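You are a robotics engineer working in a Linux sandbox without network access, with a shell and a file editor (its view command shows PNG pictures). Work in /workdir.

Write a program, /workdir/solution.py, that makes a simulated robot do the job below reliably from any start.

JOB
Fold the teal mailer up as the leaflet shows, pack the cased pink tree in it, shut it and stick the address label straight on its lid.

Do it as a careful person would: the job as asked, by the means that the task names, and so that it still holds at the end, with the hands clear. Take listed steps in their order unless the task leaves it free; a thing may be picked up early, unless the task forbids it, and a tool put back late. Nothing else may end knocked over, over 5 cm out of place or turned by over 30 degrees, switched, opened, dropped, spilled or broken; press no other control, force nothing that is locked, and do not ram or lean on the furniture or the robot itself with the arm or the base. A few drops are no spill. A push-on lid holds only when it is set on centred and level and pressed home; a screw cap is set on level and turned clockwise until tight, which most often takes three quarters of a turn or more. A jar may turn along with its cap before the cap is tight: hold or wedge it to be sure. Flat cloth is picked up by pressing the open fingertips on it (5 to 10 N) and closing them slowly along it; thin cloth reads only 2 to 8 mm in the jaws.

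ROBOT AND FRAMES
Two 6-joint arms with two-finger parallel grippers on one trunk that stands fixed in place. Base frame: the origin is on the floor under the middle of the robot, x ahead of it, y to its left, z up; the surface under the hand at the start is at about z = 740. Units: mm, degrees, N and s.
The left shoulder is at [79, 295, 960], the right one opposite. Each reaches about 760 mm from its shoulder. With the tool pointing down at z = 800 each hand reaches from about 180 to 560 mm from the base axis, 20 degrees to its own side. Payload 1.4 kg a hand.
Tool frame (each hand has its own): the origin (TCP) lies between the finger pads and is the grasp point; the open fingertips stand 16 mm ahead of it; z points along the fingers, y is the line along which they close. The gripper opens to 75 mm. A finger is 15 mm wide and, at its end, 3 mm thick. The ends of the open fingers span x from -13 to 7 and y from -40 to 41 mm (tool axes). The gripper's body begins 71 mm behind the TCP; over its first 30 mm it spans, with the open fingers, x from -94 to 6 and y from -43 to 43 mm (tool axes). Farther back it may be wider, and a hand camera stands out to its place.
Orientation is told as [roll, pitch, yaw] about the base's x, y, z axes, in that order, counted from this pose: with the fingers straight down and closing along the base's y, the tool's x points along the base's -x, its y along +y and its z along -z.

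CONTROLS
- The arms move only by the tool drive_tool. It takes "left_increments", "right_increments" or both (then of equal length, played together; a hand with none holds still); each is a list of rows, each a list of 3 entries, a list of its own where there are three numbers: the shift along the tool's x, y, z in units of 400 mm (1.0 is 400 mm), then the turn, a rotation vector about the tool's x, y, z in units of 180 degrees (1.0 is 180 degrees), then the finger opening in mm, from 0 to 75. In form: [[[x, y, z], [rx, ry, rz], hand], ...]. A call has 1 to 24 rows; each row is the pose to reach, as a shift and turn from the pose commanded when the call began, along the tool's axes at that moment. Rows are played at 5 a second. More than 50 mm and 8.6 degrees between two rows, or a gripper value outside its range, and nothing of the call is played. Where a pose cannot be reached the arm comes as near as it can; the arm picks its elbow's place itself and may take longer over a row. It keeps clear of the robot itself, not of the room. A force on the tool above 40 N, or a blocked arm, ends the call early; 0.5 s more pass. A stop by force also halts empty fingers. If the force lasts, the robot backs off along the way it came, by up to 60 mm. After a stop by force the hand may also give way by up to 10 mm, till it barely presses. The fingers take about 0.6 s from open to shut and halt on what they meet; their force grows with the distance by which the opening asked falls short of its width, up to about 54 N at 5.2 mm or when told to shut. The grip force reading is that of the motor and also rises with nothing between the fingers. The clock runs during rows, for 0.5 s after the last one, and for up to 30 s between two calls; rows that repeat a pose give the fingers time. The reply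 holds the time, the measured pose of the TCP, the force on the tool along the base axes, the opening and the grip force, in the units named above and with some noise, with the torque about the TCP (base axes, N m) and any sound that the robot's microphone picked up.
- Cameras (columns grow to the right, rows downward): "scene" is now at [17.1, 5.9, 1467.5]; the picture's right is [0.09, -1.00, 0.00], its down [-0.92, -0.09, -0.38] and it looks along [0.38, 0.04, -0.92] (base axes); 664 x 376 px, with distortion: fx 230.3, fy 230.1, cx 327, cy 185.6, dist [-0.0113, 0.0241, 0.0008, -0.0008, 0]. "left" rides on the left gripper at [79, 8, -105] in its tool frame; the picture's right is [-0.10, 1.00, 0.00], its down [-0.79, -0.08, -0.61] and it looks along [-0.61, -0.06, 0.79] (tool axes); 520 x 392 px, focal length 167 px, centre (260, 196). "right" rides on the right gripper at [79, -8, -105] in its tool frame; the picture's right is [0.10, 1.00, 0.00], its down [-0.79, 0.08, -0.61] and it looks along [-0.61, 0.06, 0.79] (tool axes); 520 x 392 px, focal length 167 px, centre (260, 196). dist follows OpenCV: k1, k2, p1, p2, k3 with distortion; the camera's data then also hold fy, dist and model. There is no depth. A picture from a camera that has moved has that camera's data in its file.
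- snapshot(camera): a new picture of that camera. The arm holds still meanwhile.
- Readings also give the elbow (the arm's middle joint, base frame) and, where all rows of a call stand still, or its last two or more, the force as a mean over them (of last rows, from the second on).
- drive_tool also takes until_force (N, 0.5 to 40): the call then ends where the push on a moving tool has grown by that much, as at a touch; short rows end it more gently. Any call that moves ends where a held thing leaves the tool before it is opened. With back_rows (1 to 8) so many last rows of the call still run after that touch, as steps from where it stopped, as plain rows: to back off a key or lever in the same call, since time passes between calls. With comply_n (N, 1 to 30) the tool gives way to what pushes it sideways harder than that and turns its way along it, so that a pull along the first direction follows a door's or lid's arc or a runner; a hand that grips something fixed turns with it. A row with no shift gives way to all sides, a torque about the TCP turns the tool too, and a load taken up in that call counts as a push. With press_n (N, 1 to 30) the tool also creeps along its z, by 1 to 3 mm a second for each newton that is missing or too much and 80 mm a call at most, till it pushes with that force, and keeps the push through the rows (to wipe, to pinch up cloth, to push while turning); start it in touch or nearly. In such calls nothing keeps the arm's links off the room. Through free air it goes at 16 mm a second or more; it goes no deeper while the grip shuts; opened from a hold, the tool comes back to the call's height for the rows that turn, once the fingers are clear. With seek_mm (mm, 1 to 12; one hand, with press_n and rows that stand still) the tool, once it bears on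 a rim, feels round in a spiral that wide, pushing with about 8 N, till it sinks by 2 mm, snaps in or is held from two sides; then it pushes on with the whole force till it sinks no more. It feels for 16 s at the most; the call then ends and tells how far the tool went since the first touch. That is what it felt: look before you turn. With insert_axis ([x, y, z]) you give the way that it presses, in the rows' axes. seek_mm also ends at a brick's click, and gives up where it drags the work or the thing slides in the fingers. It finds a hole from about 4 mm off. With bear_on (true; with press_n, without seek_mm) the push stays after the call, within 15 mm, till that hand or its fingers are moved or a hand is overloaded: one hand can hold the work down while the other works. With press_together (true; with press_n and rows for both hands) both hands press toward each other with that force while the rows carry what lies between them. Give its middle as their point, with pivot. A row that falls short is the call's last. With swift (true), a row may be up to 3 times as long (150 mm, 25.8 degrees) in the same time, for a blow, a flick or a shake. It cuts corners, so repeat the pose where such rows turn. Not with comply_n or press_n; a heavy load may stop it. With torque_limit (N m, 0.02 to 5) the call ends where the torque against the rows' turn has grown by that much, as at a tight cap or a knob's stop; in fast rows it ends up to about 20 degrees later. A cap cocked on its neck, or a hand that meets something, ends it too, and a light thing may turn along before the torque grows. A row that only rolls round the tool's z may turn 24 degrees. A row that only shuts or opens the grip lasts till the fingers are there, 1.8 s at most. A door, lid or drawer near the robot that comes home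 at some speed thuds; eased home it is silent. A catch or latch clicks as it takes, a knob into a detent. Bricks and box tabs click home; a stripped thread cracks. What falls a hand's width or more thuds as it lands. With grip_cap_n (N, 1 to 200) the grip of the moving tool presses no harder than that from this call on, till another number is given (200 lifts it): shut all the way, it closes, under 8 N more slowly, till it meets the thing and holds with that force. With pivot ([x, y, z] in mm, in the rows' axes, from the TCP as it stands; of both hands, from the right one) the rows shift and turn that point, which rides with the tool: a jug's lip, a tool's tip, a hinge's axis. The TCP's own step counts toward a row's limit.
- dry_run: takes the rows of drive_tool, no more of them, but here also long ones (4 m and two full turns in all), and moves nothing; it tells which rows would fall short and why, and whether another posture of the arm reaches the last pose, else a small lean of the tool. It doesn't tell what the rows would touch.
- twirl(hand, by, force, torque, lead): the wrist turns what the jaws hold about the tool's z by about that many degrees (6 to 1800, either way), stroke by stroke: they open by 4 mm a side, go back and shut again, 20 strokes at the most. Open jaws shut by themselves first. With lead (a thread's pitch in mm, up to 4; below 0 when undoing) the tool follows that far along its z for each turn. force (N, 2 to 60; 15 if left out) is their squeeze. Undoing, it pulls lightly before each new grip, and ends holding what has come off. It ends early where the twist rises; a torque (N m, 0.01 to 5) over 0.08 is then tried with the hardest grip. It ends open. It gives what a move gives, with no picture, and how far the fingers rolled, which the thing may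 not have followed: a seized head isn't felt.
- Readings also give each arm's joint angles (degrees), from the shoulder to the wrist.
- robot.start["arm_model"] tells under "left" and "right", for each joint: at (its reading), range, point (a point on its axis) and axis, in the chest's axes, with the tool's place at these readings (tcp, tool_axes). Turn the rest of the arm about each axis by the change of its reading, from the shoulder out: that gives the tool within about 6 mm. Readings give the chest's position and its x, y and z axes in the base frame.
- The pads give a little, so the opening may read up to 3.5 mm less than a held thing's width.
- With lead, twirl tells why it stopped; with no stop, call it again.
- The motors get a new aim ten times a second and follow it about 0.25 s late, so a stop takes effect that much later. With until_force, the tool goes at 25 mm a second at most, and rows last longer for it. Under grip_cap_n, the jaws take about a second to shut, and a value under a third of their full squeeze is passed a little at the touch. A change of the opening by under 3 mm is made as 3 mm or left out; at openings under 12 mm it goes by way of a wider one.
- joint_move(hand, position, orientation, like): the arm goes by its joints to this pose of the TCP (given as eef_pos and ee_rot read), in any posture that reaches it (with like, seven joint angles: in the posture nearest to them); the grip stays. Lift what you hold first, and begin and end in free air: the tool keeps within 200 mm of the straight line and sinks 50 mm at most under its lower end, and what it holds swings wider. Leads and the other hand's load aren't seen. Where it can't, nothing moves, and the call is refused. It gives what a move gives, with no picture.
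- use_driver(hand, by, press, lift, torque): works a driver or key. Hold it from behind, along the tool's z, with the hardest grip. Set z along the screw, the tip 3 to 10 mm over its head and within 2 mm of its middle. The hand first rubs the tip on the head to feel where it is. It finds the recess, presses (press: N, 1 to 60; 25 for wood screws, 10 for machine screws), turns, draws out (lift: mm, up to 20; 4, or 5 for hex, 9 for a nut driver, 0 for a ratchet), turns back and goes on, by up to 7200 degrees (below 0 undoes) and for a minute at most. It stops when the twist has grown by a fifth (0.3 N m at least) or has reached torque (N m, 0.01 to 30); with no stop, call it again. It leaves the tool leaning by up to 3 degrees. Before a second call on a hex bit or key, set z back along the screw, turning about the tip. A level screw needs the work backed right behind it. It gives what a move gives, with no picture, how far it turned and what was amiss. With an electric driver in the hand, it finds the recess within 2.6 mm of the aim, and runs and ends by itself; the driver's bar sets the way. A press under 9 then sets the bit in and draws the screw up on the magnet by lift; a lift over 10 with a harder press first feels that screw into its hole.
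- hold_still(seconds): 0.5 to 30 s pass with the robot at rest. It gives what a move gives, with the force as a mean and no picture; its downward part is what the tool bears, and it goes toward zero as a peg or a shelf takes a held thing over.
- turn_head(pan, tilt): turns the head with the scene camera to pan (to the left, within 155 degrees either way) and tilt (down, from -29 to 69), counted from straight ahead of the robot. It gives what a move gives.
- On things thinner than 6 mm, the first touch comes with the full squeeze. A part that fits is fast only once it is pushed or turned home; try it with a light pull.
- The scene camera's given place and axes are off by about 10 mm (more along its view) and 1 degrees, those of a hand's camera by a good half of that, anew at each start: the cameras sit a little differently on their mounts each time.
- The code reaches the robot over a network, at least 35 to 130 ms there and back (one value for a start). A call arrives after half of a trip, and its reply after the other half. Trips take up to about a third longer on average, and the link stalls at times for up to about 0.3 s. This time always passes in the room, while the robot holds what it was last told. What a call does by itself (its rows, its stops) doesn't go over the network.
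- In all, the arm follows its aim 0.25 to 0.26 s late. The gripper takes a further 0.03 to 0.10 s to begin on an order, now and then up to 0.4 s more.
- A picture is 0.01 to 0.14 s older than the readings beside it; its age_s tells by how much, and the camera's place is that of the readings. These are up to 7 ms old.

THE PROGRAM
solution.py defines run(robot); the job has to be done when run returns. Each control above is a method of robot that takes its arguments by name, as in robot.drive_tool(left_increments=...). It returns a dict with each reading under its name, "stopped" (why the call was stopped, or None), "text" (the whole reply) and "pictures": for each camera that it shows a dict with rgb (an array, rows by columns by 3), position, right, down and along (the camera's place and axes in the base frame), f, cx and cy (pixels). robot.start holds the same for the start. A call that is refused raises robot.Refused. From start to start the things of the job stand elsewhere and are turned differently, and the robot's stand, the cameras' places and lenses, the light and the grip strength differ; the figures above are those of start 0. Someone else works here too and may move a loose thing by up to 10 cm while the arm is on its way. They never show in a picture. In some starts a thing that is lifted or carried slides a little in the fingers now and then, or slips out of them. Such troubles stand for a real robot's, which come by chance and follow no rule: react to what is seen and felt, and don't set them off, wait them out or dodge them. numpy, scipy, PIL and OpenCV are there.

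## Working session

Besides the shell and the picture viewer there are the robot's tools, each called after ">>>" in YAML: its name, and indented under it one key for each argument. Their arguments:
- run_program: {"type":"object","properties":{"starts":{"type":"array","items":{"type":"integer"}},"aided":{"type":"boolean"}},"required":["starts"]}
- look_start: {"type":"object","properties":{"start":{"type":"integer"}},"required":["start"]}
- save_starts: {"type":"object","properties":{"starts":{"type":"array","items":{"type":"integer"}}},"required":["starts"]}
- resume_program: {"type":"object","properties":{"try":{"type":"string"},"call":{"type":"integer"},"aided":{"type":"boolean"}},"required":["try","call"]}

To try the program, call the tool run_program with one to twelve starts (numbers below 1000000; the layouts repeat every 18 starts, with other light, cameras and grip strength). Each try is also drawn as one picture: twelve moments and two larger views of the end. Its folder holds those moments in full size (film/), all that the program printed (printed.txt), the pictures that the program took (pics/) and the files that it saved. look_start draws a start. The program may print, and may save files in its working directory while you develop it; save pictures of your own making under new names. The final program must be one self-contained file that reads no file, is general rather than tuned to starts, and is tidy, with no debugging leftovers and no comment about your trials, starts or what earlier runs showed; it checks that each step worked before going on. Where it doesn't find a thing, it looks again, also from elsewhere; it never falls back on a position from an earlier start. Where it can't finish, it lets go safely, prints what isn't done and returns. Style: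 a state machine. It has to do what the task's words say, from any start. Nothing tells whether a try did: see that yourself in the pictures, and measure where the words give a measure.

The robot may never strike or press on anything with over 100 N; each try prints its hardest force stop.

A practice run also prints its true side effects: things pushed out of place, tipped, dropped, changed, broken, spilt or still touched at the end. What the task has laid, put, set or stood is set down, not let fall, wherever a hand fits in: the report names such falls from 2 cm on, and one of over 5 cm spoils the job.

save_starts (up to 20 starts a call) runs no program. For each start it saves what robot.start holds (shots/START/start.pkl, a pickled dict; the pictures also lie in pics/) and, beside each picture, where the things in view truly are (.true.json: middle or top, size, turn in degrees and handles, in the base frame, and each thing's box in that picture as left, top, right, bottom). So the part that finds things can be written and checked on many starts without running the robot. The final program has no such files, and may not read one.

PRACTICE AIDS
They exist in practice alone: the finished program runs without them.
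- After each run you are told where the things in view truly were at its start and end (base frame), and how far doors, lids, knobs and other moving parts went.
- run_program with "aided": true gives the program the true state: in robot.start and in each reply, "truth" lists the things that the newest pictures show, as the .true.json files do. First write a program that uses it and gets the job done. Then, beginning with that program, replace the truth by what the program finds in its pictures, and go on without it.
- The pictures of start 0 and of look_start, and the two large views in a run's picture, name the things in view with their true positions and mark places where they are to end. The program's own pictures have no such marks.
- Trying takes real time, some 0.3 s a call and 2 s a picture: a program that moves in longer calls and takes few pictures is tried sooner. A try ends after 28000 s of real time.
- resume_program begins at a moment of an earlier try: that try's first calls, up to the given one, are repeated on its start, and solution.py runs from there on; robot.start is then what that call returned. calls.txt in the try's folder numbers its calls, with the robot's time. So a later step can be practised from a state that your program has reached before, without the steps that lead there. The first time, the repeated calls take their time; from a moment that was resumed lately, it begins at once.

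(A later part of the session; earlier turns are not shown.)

```bash
cd /workdir; cat src/dd_room.py src/e_body.py
```

```text
from functools import cached_property
from scipy import ndimage
from d_belief import *

# ---------------------------------------------------------------------------
# The other things on the table
# ---------------------------------------------------------------------------

CASE = np.array([100.0, 52.0, 41.0])
LABEL, LABEL_HEIGHT = np.array([86.0, 56.0]), 75.0


def grid(*axes):
    return vec(*[g.ravel() for g in np.meshgrid(*axes, indexing='ij')])


def outline(half_x, half_y, z, count=8):
    t = np.linspace(-0.9, 0.9, count)
    return np.vstack([grid(t * half_x, (-half_y, half_y), [z]), grid((-half_x, half_x), t * half_y, [z])])


class Tints:
    """Maps of how much each pixel of a picture has of a quality."""

    def __init__(self, view):
        self.view = view
        self.red, self.green, self.blue = np.moveaxis(view.rgb / np.maximum(view.light, 25)[..., None], 2, 0)

    @cached_property
    def pink(self):
        return np.clip(np.minimum(4 * (self.red - self.green), 8 * (self.blue - self.green) + 0.8), 0, 1)

    @cached_property
    def brown(self):
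        return np.clip(np.minimum(3 * (self.red - self.blue) - 0.3, 8 * (self.green - self.blue)), 0, 1)

    @cached_property
    def teal(self):
        return np.clip(4 * (np.minimum(self.green, self.blue) - self.red) - 0.4, 0, 1)

    @cached_property
    def gaudy(self):
        """Coloured, but neither teal nor green."""
        return np.clip(5 * (np.maximum(self.red, self.blue - 0.2) - np.minimum(self.green, self.blue)) - 0.8, 0, 1)

    @cached_property
    def bright(self):
        """The logarithm of the brightness; teal does not count as dark."""
        return np.log(self.view.light + 1.5 * np.maximum(self.view.teal - 8, 0) + 10)

    @cached_property
    def line(self):
        """Darker than both its sides."""
        around = cv2.morphologyEx(self.view.light, cv2.MORPH_CLOSE, np.ones((7, 7), np.uint8))
        return np.clip(2 * (1 - self.view.light / np.maximum(around, 20)), 0, 1)


class Pattern:
    """How a thing looks: parts of (tint, weight, points in its frame), and the score that makes it sure."""

    def __init__(self, enough, *parts):
        self.enough, self.parts = enough, parts

    def score(self, tints, camera, poses):
        total = 0
        for tint, weight, points in self.parts:
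            pixels = tints.view.project(camera, carry(poses, points))
            values = ndimage.map_coordinates(getattr(tints, tint), pixels.T[::-1], order=1, mode='nearest')
            total = total + weight * values.mean(0) - (~tints.view.shows(pixels, 0)).mean(-1) * 0.3
        return total

    def find(self, tints, camera, spots, step=(8, 8, 10)):
        """The best pose on the table near any of the spots (x, y, yaw), or None."""
        if not len(spots):
            return None
        scores = np.concatenate([self.score(tints, camera, on_table(*part.T))
                                 for part in np.array_split(spots, 1 + len(spots) // 5000)])
        best = spots[np.argsort(scores)[-12:]]
        around = grid(*3 * [(0, -1, 1)]) * step
        for scale in np.repeat((0.5, 0.25, 0.12, 0.05), 3):
            tries = best[:, None] + scale * around
            scores = self.score(tints, camera, on_table(*tries.reshape(-1, 3).T)).reshape(len(best), -1)
            best = tries[np.arange(len(best)), scores.argmax(1)]
        self.last = scores.max()
        return on_table(*best[scores.max(1).argmax()]) if scores.max() > self.enough else None


def label_edges(reach):
    return [('bright', 0.5, outline(*(LABEL / 2 - reach), LABEL_HEIGHT)),
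            ('bright', -0.5, outline(*(LABEL / 2 + reach), LABEL_HEIGHT))]


TREE = Pattern(1.0, ('pink', 0.8, grid((14, 24, 34), (-10, 0, 10), [24])),
               ('brown', 0.8, grid((-37, -31), (-10, 0, 10), [22])), ('line', 1.2, outline(48.5, 24.5, 3, 12)),
               ('gaudy', -1.5, outline(62, 40, 20)), ('gaudy', -0.7, grid((-15, -5), (-14, 14), [22])))
FEEDER = Pattern(0.6, *label_edges(4), ('bright', 0.5, grid((-30, 0, 30), (-15, 15), [LABEL_HEIGHT])),
                 ('bright', -0.25, grid((58, 88), (-45, 0, 45), [LABEL_HEIGHT])),
                 ('bright', -0.25, grid((0, 30), (-45, 45), [LABEL_HEIGHT])),
                 ('teal', -1, outline(55, 40, LABEL_HEIGHT)))
LEAFLET = Pattern(0.6, ('bright', 1, grid([5], np.linspace(-200, 200, 21), [3])),
                  ('bright', -1, grid([-6], np.linspace(-200, 200, 21), [0])),
                  ('teal', 0.4, grid((30, 40), (90, 105, 120), [45])),
                  ('teal', 0.4, grid((25, 45), (-65, -85, -140), [45])),
                  ('teal', -2, grid((-5, 5), np.linspace(-200, 200, 21), [3])),
                  ('teal', -1, grid((30, 40), (-190, -20, 20, 190), [45])))


def block(pose, low, high):
    """The planes that bound a box."""
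    return np.c_[np.vstack([np.eye(3), -np.eye(3)]), np.r_[-np.array(high), low]] @ inv(pose)


def find_tree(view, camera):
    tints, cells = Tints(view), grid(np.arange(150, 800, 7.0), np.arange(-450, 560, 7.0), [TABLE + 24])
    pixels = view.project(camera, cells)
    seen = view.shows(pixels) & (apply(inv(camera), cells)[:, 2] > 20)
    crowns = cells[seen & (sample(cv2.blur(tints.pink, (5, 5)), pixels[None])[0] > 0.3), None]
    yaws = np.arange(0, 360, 10)
    return TREE.find(tints, camera, vec(crowns[..., 0] - 24 * cosd(yaws), crowns[..., 1] - 24 * sind(yaws),
                                        yaws).reshape(-1, 3))


class Room:
    """What stands on the table, from a picture of the scene. Things that were not found are None."""

    CELL = 4.0

    def __init__(self, view, camera):
        tints = Tints(view)
        self.tree = find_tree(view, camera)
        self.feeder = FEEDER.find(tints, camera, grid(np.arange(220, 760, 10.0), np.arange(-520, 520, 10.0),
                                                      np.arange(-60, 61, 15)))
        self.leaflet = LEAFLET.find(tints, camera, grid(np.arange(520, 860, 6.0), np.arange(-240, 241, 20.0),
                                                        np.arange(-30, 31, 2)), (6, 20, 2))
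        xs, ys = np.arange(0, 900, self.CELL), np.arange(-800, 800, self.CELL)
        cells = grid(xs, ys, [TABLE]).reshape(len(xs), len(ys), 3)
        brown, teal, gaudy = (top_view(view, camera, image, cells)[0] for image in (tints.brown, tints.teal, tints.gaudy))
        middle = (abs(cells[..., 1]) < 300) & (teal < 0.3)
        floor = ((brown > 0.3) & middle).sum(1) > 0.6 * middle.sum(1)
        self.edge = max([185.0, *xs[floor & (xs < 450)]])
        clutter = (gaudy > 0.3) & (cells[..., 0] > self.edge + 8) & (cells[..., 0] < 760)
        if self.tree is not None:
            clutter &= (abs(apply(inv(self.tree), cells)[..., :2]) > CASE[:2] / 2 + 22).any(-1)
        low = ndimage.binary_opening(ndimage.binary_closing(clutter, np.ones((2, 2))), np.ones((5, 5)))
        tall = ndimage.binary_opening(clutter & (brown > 0.3), np.ones((16, 12)))
        self.clutter = [(self.CELL * ndimage.distance_transform_edt(~mask) - 4, TABLE + height)
                        for mask, height in ((low, 68), (tall, 220)) if mask.any()]

    def obstacles(self, points, tree=True):
        """Distance of points from the things on the table."""
        bodies = []
        if self.feeder is not None:
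            bodies += [block(self.feeder, (-22, -60, 0), (102, 60, 77)), block(self.feeder, (-45, -30, 68), (0, 30, 77))]
        if self.leaflet is not None:
            bodies.append(block(self.leaflet @ spin(0, 33, 0), (-3, -230, -99), (300, 230, 420)))
        if tree and self.tree is not None:
            bodies.append(block(self.tree, (-52, -28, 0), (52, 28, 42)))
        result = np.full(points.shape[:-1], 999.0)
        for planes in bodies:
            result = np.minimum(result, (points @ planes[:, :3].T + planes[:, 3]).max(-1))
        for field, top in self.clutter:
            i, j = np.moveaxis(np.clip(np.rint((points[..., :2] + (0, 800)) / self.CELL).astype(int), 0,
                                       np.array(field.shape) - 1), -1, 0)
            result = np.minimum(result, np.hypot(np.maximum(field[i, j], 0), np.maximum(points[..., 2] - top, 0)))
        return result

    def distance(self, points):
        return np.minimum(self.obstacles(points), points[..., 2] - TABLE)
from scipy.spatial.distance import cdist
from dd_room import *

# ---------------------------------------------------------------------------
# Moving the arms to true poses, and looking
# ---------------------------------------------------------------------------


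class Trouble(Exception):
    """A step has not gone as it should."""


class Slip(Trouble):
    """What a hand held has left it."""


class Stroke:
    """Poses for a tool to pass, with its opening and the force that its point `at` exerts at each."""

    def __init__(self, poses, gap=None, force=(0, 0, 0), at=None):
        self.poses, self.at = np.reshape(poses, (-1, 4, 4)), at
        self.gaps = None if gap is None else np.broadcast_to(gap, len(self.poses))
        self.forces = np.broadcast_to(force, (len(self.poses), 3))


class Arm:
    def __init__(self, hand, start):
        self.hand, self.gap, self.held = hand, 75.0, np.zeros((0, 4))
        self.read(start)
        self.adopt()
        self.given_mount = inv(self.measured) @ View(start['pictures'][hand]).given
        self.mount = self.given_mount

    def read(self, reply):
        R = Rotation.from_euler('xyz', reply[f'{self.hand}_ee_rot'], degrees=True)
        self.measured = shift(reply[f'{self.hand}_eef_pos']) @ spin(R.as_rotvec(degrees=True)) @ DOWN
        self.q = inverse(self.hand, self.measured)
        self.opening = reply[f'{self.hand}_finger_gap']

    def adopt(self):
        """Take the measured pose as the commanded one."""
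        self.command, self.goal = self.measured, self.q
        self.force, self.contact, self.lead = np.zeros(3), TIP, np.zeros(6)

    @property
    def load(self):
        """Torques of the motors beyond the arm's weight."""
        return STIFFNESS * np.radians(inverse(self.hand, self.command) - self.q)

    def lead_rows(self, goals):
        """How far each joint's command has to be ahead of it, against friction."""
        leads = []
        for step in np.diff(np.vstack([self.goal, goals]), axis=0):
            moving = abs(step) > 0.02
            self.lead = np.where(moving, np.clip(self.lead + 2 * step, -FRICTION, FRICTION), self.lead)
            leads.append(self.lead)
        return np.array(leads)


def loaded(hand, q, contact, force):
    """The joint commands with which a point of the tool exerts a force while the arm stands at q."""
    torques = (levers(hand, q, apply(forward(hand, q), contact)) @ force[..., None])[..., 0]
    return q + torques * (FLEX + np.degrees(1 / STIFFNESS))


def plate_distance(points):
    return (points @ PLATE[:, :3].T + PLATE[:, 3]).max(-1)


def ball_distance(points, centres, radii):
    flat = points.reshape(-1, 3)
    parts = np.array_split(flat, 1 + len(flat) * len(radii) // 10 ** 6)
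    return np.concatenate([(cdist(part, centres) - radii).min(1) for part in parts]).reshape(points.shape[:-1])


def row_count(A, B, pace, turn):
    return int(np.ceil(max(norm(B[:3, 3] - A[:3, 3]) / pace, norm(rotvec(inv(A) @ B)) / turn, 1e-6)))


class Body:
    """The robot together with what is believed about it and the mailer."""

    def __init__(self, robot):
        self.robot, self.belief, self.room = robot, Belief(), None
        self.arms = {hand: Arm(hand, robot.start) for hand in SIDE}
        self.random = np.random.default_rng(0)

    def call(self, control, **arguments):
        try:
            reply = getattr(self.robot, control)(**arguments)
        except self.robot.Refused as refusal:
            raise Trouble(f'{control} was refused: {refusal}')
        if 'time_s' in reply:
            for arm in self.arms.values():
                arm.read(reply)
        return reply

    def tool(self, hand):
        arm = self.arms[hand]
        return self.belief.tool(hand, arm.q, arm.load)

    def aim(self, hand):
        return self.belief.tool(hand, self.arms[hand].goal)

    def balls_at(self, hand, q, gap, load=0):
        """Balls that cover an arm and what it holds."""
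        (centres, radii), held = self.belief.balls(hand, q, gap, load), self.arms[hand].held
        return np.concatenate([centres, carry(self.belief.tool(hand, q, load), held[:, :3])], -2), np.r_[radii, held[:, 3]]

    def balls(self, hand):
        arm = self.arms[hand]
        return self.balls_at(hand, arm.q, max(arm.opening, 0), arm.load)

    def wait(self, seconds):
        for part in np.diff(np.linspace(0, seconds, int(np.ceil(seconds / 30)) + 1)):
            self.call('hold_still', seconds=float(part))

    def play(self, tracks, rest=0, **options):
        """Play rows of (joint goals, openings, forces) for one hand or both; returns the replies' text."""
        commands, gaps = {}, {}
        for hand, (goals, openings, forces) in tracks.items():
            arm = self.arms[hand]
            q = loaded(hand, goals, arm.contact, forces) + arm.lead_rows(goals)
            commands[hand] = np.concatenate([[arm.command], forward(hand, np.clip(q, Q_MIN + 1, Q_MAX - 1))])
            gaps[hand] = np.clip(openings, 0, 75)
            arm.goal, arm.gap, arm.force = goals[-1], gaps[hand][-1], forces[-1]
        rows = []
        for i in range(len(goals)):
            count = max(row_count(C[i], C[i + 1], 48, 8.4) for C in commands.values())
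            rows += [{hand: (blend(C[i], C[i + 1], (k + 1) / count), gaps[hand][i]) for hand, C in commands.items()}
                     for k in range(count)]
        rows += rest * rows[-1:]
        text = ''
        for first in range(0, len(rows), 24):
            chunk = rows[first:first + 24]
            for hand in tracks:
                steps = inv(self.arms[hand].command) @ np.array([row[hand][0] for row in chunk])
                options[f'{hand}_increments'] = [
                    [(step[:3, 3] / 400).tolist(), (rotvec(step) / 180).tolist(), float(row[hand][1])]
                    for step, row in zip(steps, chunk)]
            reply = self.call('drive_tool', **options)
            text += reply['text']
            if reply['stopped'] or 'out of reach' in reply['text']:
                for hand in tracks:
                    self.arms[hand].adopt()
                reason = reply['stopped'] or 'out of reach'
                raise (Slip if 'left the tool' in reason else Trouble)(f'a move ended early: {reason}')
            for hand in tracks:
                self.arms[hand].command = chunk[-1][hand][0]
        return text

    def move(self, strokes, pace=20, turn=5, rest=0, **options):
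        """Move the tools along straight lines through the poses of their strokes."""
        keys = {}
        for hand, stroke in strokes.items():
            arm = self.arms[hand]
            arm.contact = arm.contact if stroke.at is None else stroke.at
            gaps = np.full(len(stroke.poses), arm.gap) if stroke.gaps is None else stroke.gaps
            keys[hand] = (np.concatenate([[self.aim(hand)], stroke.poses]), np.r_[arm.gap, gaps],
                          np.vstack([arm.force, stroke.forces]))
        parts = {hand: [] for hand in keys}
        for i in range(len(stroke.poses)):
            count = max(max(row_count(poses[i], poses[i + 1], pace, turn), int(norm(forces[i + 1] - forces[i]) / 5))
                        for poses, _, forces in keys.values())
            t = np.arange(1, count + 1) / count
            for hand, (poses, gaps, forces) in keys.items():
                goals = self.belief.joints(hand, blend(poses[i], poses[i + 1], t))
                if joint_margin(goals).min() < -6:
                    raise Trouble(f'the {hand} hand cannot follow its path')
                parts[hand].append((goals, gaps[i] + t * (gaps[i + 1] - gaps[i]),
                                    forces[i] + t[:, None] * (forces[i + 1] - forces[i])))
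        return self.play({hand: [np.concatenate(p) for p in zip(*parts[hand])] for hand in parts}, rest, **options)

    def go(self, hand, poses, gap=None, force=(0, 0, 0), at=None, **options):
        return self.move({hand: Stroke(poses, gap, force, at)}, **options)

    def grip(self, hand, gap, rest=3, **options):
        arm = self.arms[hand]
        return self.play({hand: (arm.goal[None], np.array([gap]), arm.force[None])}, rest, **options)

    def settle(self, hand, pose=None, within=0.8):
        """In free air, trim the command until the fingertips are where they should be."""
        arm = self.arms[hand]
        if pose is not None:
            self.go(hand, pose, rest=1)
        for _ in range(4):
            if norm(apply(arm.measured, TIP) - apply(forward(hand, arm.goal), TIP)) < within:
                return
            miss = arm.goal - arm.q
            arm.lead = np.clip(arm.lead + miss + 0.5 * FRICTION * np.sign(miss) * (abs(miss) > 0.08), -1.2, 1.2)
            self.grip(hand, arm.gap, rest=1)

    def distances(self, centres, others):
        """Distances of points from the room, the plate and the other arm's balls."""
        room = self.room.distance(centres) if self.room else centres[..., 2] - TABLE
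        return room, plate_distance(centres), ball_distance(centres, *others) - 10

    def clearance(self, hand, q, gap):
        """Distances of an arm at the readings q from the mailer, the room, the plate and the other arm."""
        centres, radii = self.balls_at(hand, q, gap)
        card = card_distance(self.belief.box @ folded(self.belief.folds), centres).min(0)
        return (np.stack([card, *self.distances(centres, self.balls(OTHER[hand]))], -2) - radii).min(-1)

    def travel(self, hand, pose, gap=None):
        """Take a hand through free air to a pose, by way of other poses where the direct way is too close."""
        arm = self.arms[hand]
        gap = arm.gap if gap is None else gap
        width = arm.opening if len(arm.held) else min(gap, arm.gap)
        start, end = arm.goal, self.belief.joints(hand, pose)
        if joint_margin(end) < 0:
            raise Trouble(f'the {hand} hand cannot reach its place')
        if gap < arm.gap - 3:
            self.grip(hand, gap, rest=2)
        ends = np.minimum(self.clearance(hand, np.array([start, end]), width), 25)

        def line(corners):
            rows = [np.linspace(a, b, int(abs(b - a).max() / 2) + 2)[1:] for a, b in zip(corners, corners[1:])]
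            return np.vstack(rows)

        def lack(q):
            tips = apply(forward(hand, np.vstack([start, q])), TIP)
            way = np.cumsum(norm(np.diff(tips, axis=0)))[:, None]
            needed = np.minimum(np.minimum(ends[0] + way / 8, ends[1] + (way[-1] - way) / 8) - 3, 22)
            return max((needed - self.clearance(hand, q, width)).max(), -joint_margin(q).min())

        def lifted(M, height, lean):
            return self.belief.joints(hand, shift(0, 0, (1 - lean) * height) @ M @ shift(0, 0, -lean * height))

        ways = [[]] + [[lifted(self.aim(hand), height, lean), lifted(pose, height, lean)]
                       for height in (40, 90, 150, 220) for lean in (0, 0.5, 1)]
        best = (np.inf, None)
        for attempt in range(250):
            way = ways[attempt] if attempt < len(ways) else [
                lifted(shift(self.random.normal(0, 30, 3)) @ M, *self.random.uniform((20, 0), (200, 1)))
                for M in (self.aim(hand), pose)]
            if attempt >= len(ways) and attempt % 2:
                way.insert(1, np.mean(way, 0) + self.random.normal((0, -10, -10, 0, 0, 0), 18))
            q = line([start, *way, end])
            best = min(best, (lack(q), q), key=lambda b: b[0])
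            if best[0] <= 0:
                break
        if best[0] > 12:
            raise Trouble(f'no free way for the {hand} hand')
        q = best[1]
        tools = forward(hand, np.vstack([start, q]))
        effort = np.cumsum(np.maximum(norm(np.diff(tools[:, :3, 3], axis=0)) / 36,
                                      norm(rotvec(inv(tools[:-1]) @ tools[1:])) / 8))
        marks = np.linspace(0, effort[-1], int(effort[-1]) + 2)[1:]
        q = vec(*[np.interp(marks, np.r_[0, effort], column) for column in np.vstack([start, q]).T])
        self.play({hand: (q, np.full(len(q), arm.gap), np.zeros((len(q), 3)))}, rest=1)
        if gap != arm.gap:
            self.grip(hand, gap, rest=2)

    def snapshot(self, camera):
        return View(self.call('snapshot', camera=camera)['pictures'][camera])

    def camera(self, name, view, x=None):
        """The true pose of the camera that took a picture just now."""
        if name == 'scene':
            return self.belief.scene(view.given, x)
        arm = self.arms[name]
        return self.belief.tool(name, inverse(name, view.given @ inv(arm.given_mount)), arm.load, x) @ arm.mount

    def fit(self, name, view):
        parts = [self.balls(hand) for hand in SIDE]
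        riding = np.concatenate([np.full(len(radii), hand == name) for hand, (_, radii) in zip(SIDE, parts)])
        noise = np.repeat((0.3, 0.03) if name == 'scene' else (0.7, 0.15), 3)
        return self.belief.fit(view, lambda x: self.camera(name, view, x),
                               [np.concatenate(p) for p in zip(*parts)], riding, noise)

    def look(self, name, view=None, guesses=()):
        """Learn from a picture if the mailer fits it. Each guess (crease angles by name) is tried too;
        a poor fit is tried again with more doubt and from other first guesses."""
        view, belief = view or self.snapshot(name), self.belief
        belief.doubt()
        prior, spread, best = belief.x, belief.P, None
        loose = np.r_[belief.BOX, belief.FOLDS]
        for attempt in range(-len(guesses) - 1, 7):
            if attempt >= 0 and best.share > 0.8:
                break
            belief.x, belief.P = prior.copy(), spread.copy()
            if attempt >= 0:
                belief.doubt(3 + 2 * min(attempt, 4))
            if attempt >= 2:
                belief.x[loose] += self.random.multivariate_normal(0 * loose, belief.P[np.ix_(loose, loose)] / 2)
            if attempt < -1:
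                for crease, angle in guesses[attempt + 1].items():
                    belief.expect_fold(crease, angle, 8)
            for _ in range(3):
                fit = self.fit(name, view)
                fit.start, step = (belief.x, belief.P), fit.gain @ fit.change
                if abs(step).max() < 3:
                    break
                belief.x = belief.x + step
            fit.merit = fit.share * fit.agrees.sum() / (1.1 if attempt >= 0 else 1)
            if best is None or fit.merit > best.merit:
                best = fit
        best.good = best.share > 0.55 and best.agrees.sum() > 30
        belief.x, belief.P = best.start if best.good else (prior, spread)
        if best.good:
            belief.accept(best)
        return best
```

```bash
cd /workdir; cat src/f_plan.py src/g_paths.py
```

```text
from e_body import *

# ---------------------------------------------------------------------------
# Choosing how a hand is turned. Paths are written for the mailer's left side, in its
# frame; for the right side they are mirrored.
# ---------------------------------------------------------------------------

MIRROR = {'left': np.eye(4), 'right': np.diag([1.0, -1.0, 1.0, 1.0])}
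SAME_SIDE = {'left': np.arange(len(PANELS)),
             'right': np.array([INDEX[' '.join(OTHER.get(word, word) for word in p.name.split())] for p in PANELS])}
FINGER_DEPTH = np.tile(16 - FINGER_BALLS[:, 2], 2)
ROOM_NEEDED = np.r_[np.interp(FINGER_DEPTH, (3, 11, 22, 68), (-3, -1.5, 0, 4)), np.full(len(BODY_BALLS), 6),
                    np.full(sum(map(len, ARM_BALLS)), 12)]
TIP_CORNERS = np.array([(x, y, 16.0) for x in (-8, 6) for y in (-1.7, 1.7)])
TURNS = np.array([posed((0, 0, 0), yaw, pitch, roll, at=np.zeros(3))
                  for yaw in range(-180, 180, 15) for pitch in range(-60, 61, 10) for roll in range(-60, 61, 10)
                  if np.hypot(pitch, roll) < 66])


def mirrored(side, poses):
    return MIRROR[side] @ poses @ MIRROR[side]


def pressing(newtons):
    return np.array([0.0, 0.0, -newtons])


def creased(folds, **angles):
    folds = folds.copy()
    for name, angle in angles.items():
        folds[INDEX[name.replace('_', ' ')]] = angle
    return folds


def frame_of(name, folds):
    return folded(folds)[INDEX[name]]


def poking(point, direction, turns=TURNS):
    """Poses of a shut hand, turned every way, whose foremost corner touches a point."""
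    corners = carry(turns, TIP_CORNERS)
    depth = corners @ direction
    weight = np.exp(depth - depth.max(-1, keepdims=True))
    middle = (corners * weight[..., None]).sum(-2) / weight.sum(-1, keepdims=True)
    return shift(point - middle - (depth.max(-1) - middle @ direction)[..., None] * direction) @ turns


def crowding(spare):
    return np.exp(-np.maximum(spare, -30) / 3)


class Path:
    """Stages of a move, each with the poses that the tool could take (its ways), its opening and the crease
    angles. The fingers may touch the panels named; the hand also keeps clear of the card in the passing states.
    A free path may change from one way to another."""

    def __init__(self, stages, touching=(), free=False, bias=0.0, contact=TIP, press=0, passing=()):
        poses, gaps, folds = zip(*stages)
        self.poses = np.array(np.broadcast_arrays(*poses)).reshape(len(stages), -1, 4, 4)
        self.gaps, self.folds = np.array(gaps, float), np.array(folds)
        self.free, self.contact, self.press, self.passing = free, contact, press, passing
        self.slack, self.cost = np.full((2, *self.poses.shape[:2]), -99.0)
        needed = (RADII + ROOM_NEEDED)[:HAND_BALLS]
        for i, (poses, gap, folds) in enumerate(zip(self.poses, self.gaps, self.folds)):
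            centres = hand_balls(poses, gap)
            ways = np.flatnonzero((centres[..., 2] - needed).min(1) > -3)
            centres = centres[ways]
            card = card_distance(folded(folds), centres)
            card[[INDEX[name] for name in touching], :, :FINGERS] = 99
            spare = np.minimum(card.min(0), centres[..., 2])
            for state in passing:
                spare = np.minimum(spare, card_distance(folded(state), centres).min(0))
            self.slack[i, ways], self.cost[i, ways] = (spare - needed).min(1), crowding(spare - needed).sum(1)
        self.cost += bias
        if not free:
            self.slack[:] = self.slack.min(0)

    def surroundings(self, body, hand, poses, gap):
        """Joint angles, their margins, the arm's balls and their spare room, for poses in the room."""
        q = body.belief.joints(hand, poses)
        margin = joint_margin(q) - 4
        reached = margin > -3
        centres = body.belief.balls(hand, q[reached], gap)[0]
        spare = np.minimum(body.room.obstacles(centres) - np.maximum(ROOM_NEEDED, 5),
                           plate_distance(centres) - ROOM_NEEDED) - RADII
        if self.press:
            command = loaded(hand, q[reached], TIP, pressing(self.press))
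            margin[reached] = np.minimum(margin[reached], joint_margin(command) - 3)
            spare = np.minimum(spare, plate_distance(arm_balls(hand, command, gap)[0]) - RADII - 6)
        return q, margin, reached, centres, spare

    def leeway(self, body, hand, side, boxes):
        """Roughly, how much room the joints and the surroundings leave for each of many poses of the mailer."""
        count = len(self.poses)
        best = np.full((len(boxes), 1), 99.0)
        for i in np.unique(np.rint(np.r_[np.linspace(0, count - 1, 5), 1, self.folds.sum(1).argmax()]).astype(int)):
            ways = np.flatnonzero(self.slack[i] >= 0)
            ways, alive = ways[::1 + len(ways) // 70], best.max(1) > -3
            if not len(ways):
                return np.full(len(boxes), -99.0)
            poses = boxes[alive, None] @ mirrored(side, self.poses[i, ways])
            _, margin, reached, _, spare = self.surroundings(body, hand, poses, self.gaps[i])
            margin[reached] = np.minimum(margin[reached], spare.min(-1, initial=99) / 2)
            stage = np.full((len(boxes), len(ways)), -99.0)
            stage[alive] = margin
            best = np.minimum(best, stage.max(1, keepdims=True) if self.free else stage)
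        return best.max(1)


class Plan:
    """The best way along a path for a hand and a pose of the mailer; its slack is below 0 where it is too tight."""

    def __init__(self, body, hand, side, path, box, others):
        self.hand, self.side, self.path, self.belief = hand, side, path, body.belief
        self.slack, self.cost = -99.0, 1e6
        slack, cost = np.full(path.slack.shape, -99.0), np.full(path.slack.shape, 1e6)
        q = np.zeros(slack.shape + (6,))
        for i, box in enumerate(np.broadcast_to(box, (len(slack), 4, 4))):
            ways = np.flatnonzero((path.slack[i] > -3) & (path.free or slack[:i].min(0, initial=0) > -3))
            q[i, ways], margin, reached, centres, spare = path.surroundings(
                body, hand, box @ mirrored(side, path.poses[i, ways]), path.gaps[i])
            ways, margin = ways[reached], margin[reached]
            if not len(ways):
                return
            other = ball_distance(centres, *(others[i] if isinstance(others, list) else others))
            spare = np.minimum(spare, other - 10 - RADII - ROOM_NEEDED)
            for state in (path.folds[i], *path.passing):
                card = card_distance(box @ folded(state[SAME_SIDE[side]]), centres[:, HAND_BALLS:]).min(0)
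                spare[:, HAND_BALLS:] = np.minimum(spare[:, HAND_BALLS:], card - (RADII + ROOM_NEEDED)[HAND_BALLS:])
            slack[i, ways] = np.minimum(np.minimum(spare.min(1), margin), path.slack[i, ways])
            cost[i, ways] = (path.cost[i, ways] + crowding(spare).sum(1) + crowding(spare.min(1) / 5)
                             + crowding(margin) + 3 * crowding(margin / 2.7) + 30 * (slack[i, ways] < 0))
        self.ways = self.smoothest(cost) if path.free else np.full(len(cost), cost.sum(0).argmin())
        stages = np.arange(len(cost))
        self.local, self.q = mirrored(side, path.poses[stages, self.ways]), q[stages, self.ways]
        self.contact = apply(MIRROR[side], np.broadcast_to(path.contact, (cost.shape[1], 3))[self.ways[-1]])
        self.slack, self.cost = slack[stages, self.ways].min(), cost[stages, self.ways].mean()
        if norm(rotvec(inv(self.local[:-1]) @ self.local[1:])).max() > 45 and path.free:
            self.slack = -99.0

    def smoothest(self, cost):
        """The cheapest sequence of ways that turns little from stage to stage."""
        kept = np.argsort(cost, 1)[:, :500]
        turns = [self.path.poses[i, ways, :3, :3].reshape(-1, 9) for i, ways in enumerate(kept)]
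        total, back = cost[0, kept[0]], []
        for i in range(1, len(cost)):
            angle = np.degrees(np.arccos(np.clip((turns[i] @ turns[i - 1].T - 1) / 2, -1, 1)))
            sums = total + (angle / 12) ** 2 + 1e3 * (angle > 27)
            back.append(sums.argmin(1))
            total = sums.min(1) + cost[i, kept[i]]
        choice = [total.argmin()]
        for link in back[::-1]:
            choice.append(link[choice[-1]])
        return kept[np.arange(len(cost)), choice[::-1]]

    @property
    def poses(self):
        """The poses in the room, for the place where the mailer is now believed to be."""
        return self.belief.box @ self.local

    def balls(self):
        """The arm's balls at each stage."""
        return [self.belief.balls(self.hand, q, gap) for q, gap in zip(self.q, self.path.gaps)]
from f_plan import *

# ---------------------------------------------------------------------------
# The paths that fold the mailer
# ---------------------------------------------------------------------------

OVERBEND = 138.0   # card keeps about six tenths of a bend, so a wall bent this far stands nearly upright


def finger_corner(side, gap):
    return HEEL + (0, side * 0.52 * gap, 0)


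def choices(*options):
    return grid(*options).T


def pinch_path(folds, point, yaw, inner, width, run_up, crease, touching, pitch, stiff):
    """One finger presses `run_up` short of a point of a crease, the other takes the edge `width` beyond it.
    The hand rolls over and the edge rises with it, while the pressing finger slides into the crease; it must
    not get there first. `inner` is the side of the tool that the pressing finger is on. A stiff crease that
    is still flat wants the whole fingertip against the edge, so a small pitch."""
    def stage(roll, height, short, slack=0):
        gap = (width * cosd(rest) + short + slack - 3) / 1.04
        place = shift(np.add(point, (0, 0, height + 2.5 * sind(roll))))
        pose = place @ posed(apply(spin(0, 0, yaw), (0, inner * short, 0)), yaw, pitch,
                             -inner * roll, finger_corner(inner, gap))
        return pose, gap, creased(folds, **{crease: max(roll, 0) + rest})

    rest = folds[INDEX[crease]]
    shorts = np.linspace(run_up - 1, 0, int((run_up - 1) / 3.2) + 1)
    start = np.linspace(-2.5, 19.5, 12)
    return Path([stage(-2.5, height, run_up, 7) for height in (40, 6, 0)]
                + [stage(roll, 0, shorts[i * len(shorts) // len(start)]) for i, roll in enumerate(start)]
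                + [stage(roll, 0, 0, -4) for roll in np.linspace(21.5, 47, 4)],
                touching, bias=-pitch * (0.15 if stiff and rest < 4 else 0.01),
                contact=finger_corner(inner, width), press=16)


PITCHES = (-1, -5, -10, -17, -25, -35)


def front_pinch(folds):
    along, pitch = choices((-40, 30, 70), PITCHES)
    return pinch_path(folds, vec(-59, along, CARD), -90, 1, 57.6, 16, 'front',
                      ('bottom', 'front', 'left front ear', 'right front ear'), pitch, True)


def back_pinch(folds):
    """The outer finger stands in the notch between an ear and a wing."""
    return pinch_path(folds, (61.9, 105, CARD), -86, -1, 50.8, 14, 'back',
                      ('left outer', 'bottom', 'back', 'left back ear', 'left wing'), np.array(PITCHES), True)


def side_pinch(folds):
    return pinch_path(folds, (-10, 153, CARD), 0, -1, 55.5, 8, 'left inner', ('left outer', 'left top', 'left inner'),
                      np.array(PITCHES), False)


def front_roll(folds):
    """The hand takes the raised front wall and turns with it."""
    def stage(wall, depth, gap, lead=0, back_off=0):
        state = creased(folds, front=wall)
        hold = posed(vec(-59 - depth, along, CARD / 2), -90, pitch, 90 - lead) @ shift(0, 0, -back_off)
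        return frame_of('front', state) @ hold, gap, state

    along, pitch = choices((-50, -25, 25, 50, 70), (5, -5, -15, -25, -35, -45))
    rest = folds[INDEX['front']]
    lead = np.clip(75 - rest, 0, 36)
    return Path([stage(rest, 44, 30, lead, 30), stage(rest, 44, 30, lead)]
                + [stage(a, 38, 3) for a in np.linspace(rest + lead, OVERBEND, 8)]
                + [stage(a, 38, 3) for a in np.linspace(OVERBEND, 86, 5)[1:]] + [stage(86, 38, 30, 0, 45)],
                ('front', 'left front ear', 'right front ear'))


def back_roll(folds, last=OVERBEND):
    """The hand takes a wing and carries the lid round the back wall's crease, so that the lid stays straight."""
    pitch, bend = choices(np.arange(-15, -80, -5), (0, 12, 25))

    def stage(angle, back_off, gap):
        state = creased(folds, back=angle)
        wing = nudge(vec(0, 0, 0, bend * np.clip((90 - angle) / 60, 0, 1), 0, 0), (0, 76.5, CARD / 2))
        hold = posed((186, 100, CARD / 2), -90, pitch, -90) @ shift(0, 0, -back_off)
        return frame_of('lid', state) @ wing @ hold, gap, state

    rest = folds[INDEX['back']]
    crease = apply(inv(stage(90, 0, 3)[0]), (59, 85, 59))
    return Path([stage(rest, 50, 36), stage(rest, 0, 36)]
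                + [stage(a, 0, 3) for a in np.linspace(rest, last, 12)]
                + [stage(a, 0, 3) for a in np.linspace(last, 0.62 * last, 6)[1:]] + [stage(0.62 * last, 50, 36)],
                ('left wing', 'lid', 'tuck'), bias=bend / 10, contact=crease)


def ear_poke(folds, wall):
    """A fingertip pushes an ear round its crease."""
    name = f'left {wall} ear'

    def stage(angle, away):
        state = creased(folds, **{name: angle})
        M = frame_of(name, state)
        return poking(apply(M, (81 if wall == 'back' else -81, 124, -away)), M[:3, 2]), 0, state

    rest = folds[INDEX[name]]
    return Path([stage(rest, 14)] + [stage(a, 0) for a in np.linspace(rest, OVERBEND, 8)], free=True)


def side_roll(folds):
    """A finger sweeps the side up and over the ears. Then the hand opens and straddles the double wall: one
    finger backs the outer wall while the other pushes the inner wall round, far from its crease."""
    def stage(outer, top, inner, reach, lean, straddle=False, away=0):
        state = creased(folds, left_outer=outer, left_top=top, left_inner=inner)
        point = apply(frame_of('left inner', state), (-8, 153 + reach, -away))
        gap = straddle * (90.5 - point[1]) / 1.04
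        return posed(point, 0, np.array([-10, -20, -30, -40]), -lean, finger_corner(-1, gap)), gap, state

    rest = folds[[INDEX['left outer'], INDEX['left top'], INDEX['left inner']]]
    sweep = [stage(*rest, 80, 45, away=2), stage(*rest, 62, 50, away=12), stage(*rest, 44, 52, away=8)]
    if rest[0] < 25:
        sweep += [stage(8, 5, 30, 42, 52), stage(22, 8, 34, 40, 45), stage(42, 8, 34, 38, 35)]
    return Path(sweep + [stage(65, 8, 34, 38, 22), stage(85, 8, 34, 40, 12)]
                + [stage(90, top, inner, 43, 0, True) for top, inner in (
                    (14, 42), (22, 55), (28, 66), (33, 77), (38, 87), (44, 96), (52, 103), (66, 104), (90, 90))],
                ('left outer', 'left top', 'left inner', 'left front ear', 'left back ear'))


def hold_path(folds, points, touching, press=15, lean=52, count=1, passing=()):
    """The shut fingers come down on one of the points and stay there for `count` stages."""
    turns = TURNS[TURNS[:, 2, 2] < -cosd(lean)][::3]
    poses = np.concatenate([poking(np.array(point), np.array([0, 0, -1.0]), turns) for point in points])
    return Path([(shift(0, 0, 12) @ poses, 0, folds)] + count * [(poses, 0, folds)], touching, press=press,
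                passing=passing)


def handle_path(folds, count=1):
    """The hand takes the upright front wall from above and keeps it for `count` stages."""
    along, flip, pitch = choices((-50, 30, 55, -30), (1, -1), (-40, -25, -10, 5, 20))
    hold = frame_of('front', folds) @ posed(vec(-93, along, CARD / 2), -90 * flip, pitch, 90 * flip)
    return Path([(hold @ shift(0, 0, -40), 26, folds), (hold, 26, folds)] + (count - 1) * [(hold, 3, folds)],
                ('front', 'left front ear', 'right front ear'), bias=abs(pitch + 10) / 40)


def case_path(folds, origin, target, touching=()):
    """The hand comes down on the tree's case, and sets it down elsewhere. Its pitch stays as it is;
    a roll that it needs for reach goes, since the case settles between the pads."""
    flip, pitch, roll, turn = choices((0, 180), np.arange(-40, 41, 10), (0, -12, 12, -24, 24), (0, 180))
    take = origin @ posed((0, 0, 25), flip, pitch, roll, at=PAD)
    put = target @ posed((0, 0, 25), flip + turn, pitch, at=PAD)
    return Path([(take @ shift(0, 0, -70), 75, folds), (take, 75, folds), (put, 66, folds),
                 (shift(0, 0, 75) @ put, 66, folds)], touching, bias=abs(pitch) / 20 + abs(roll) / 3)
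```

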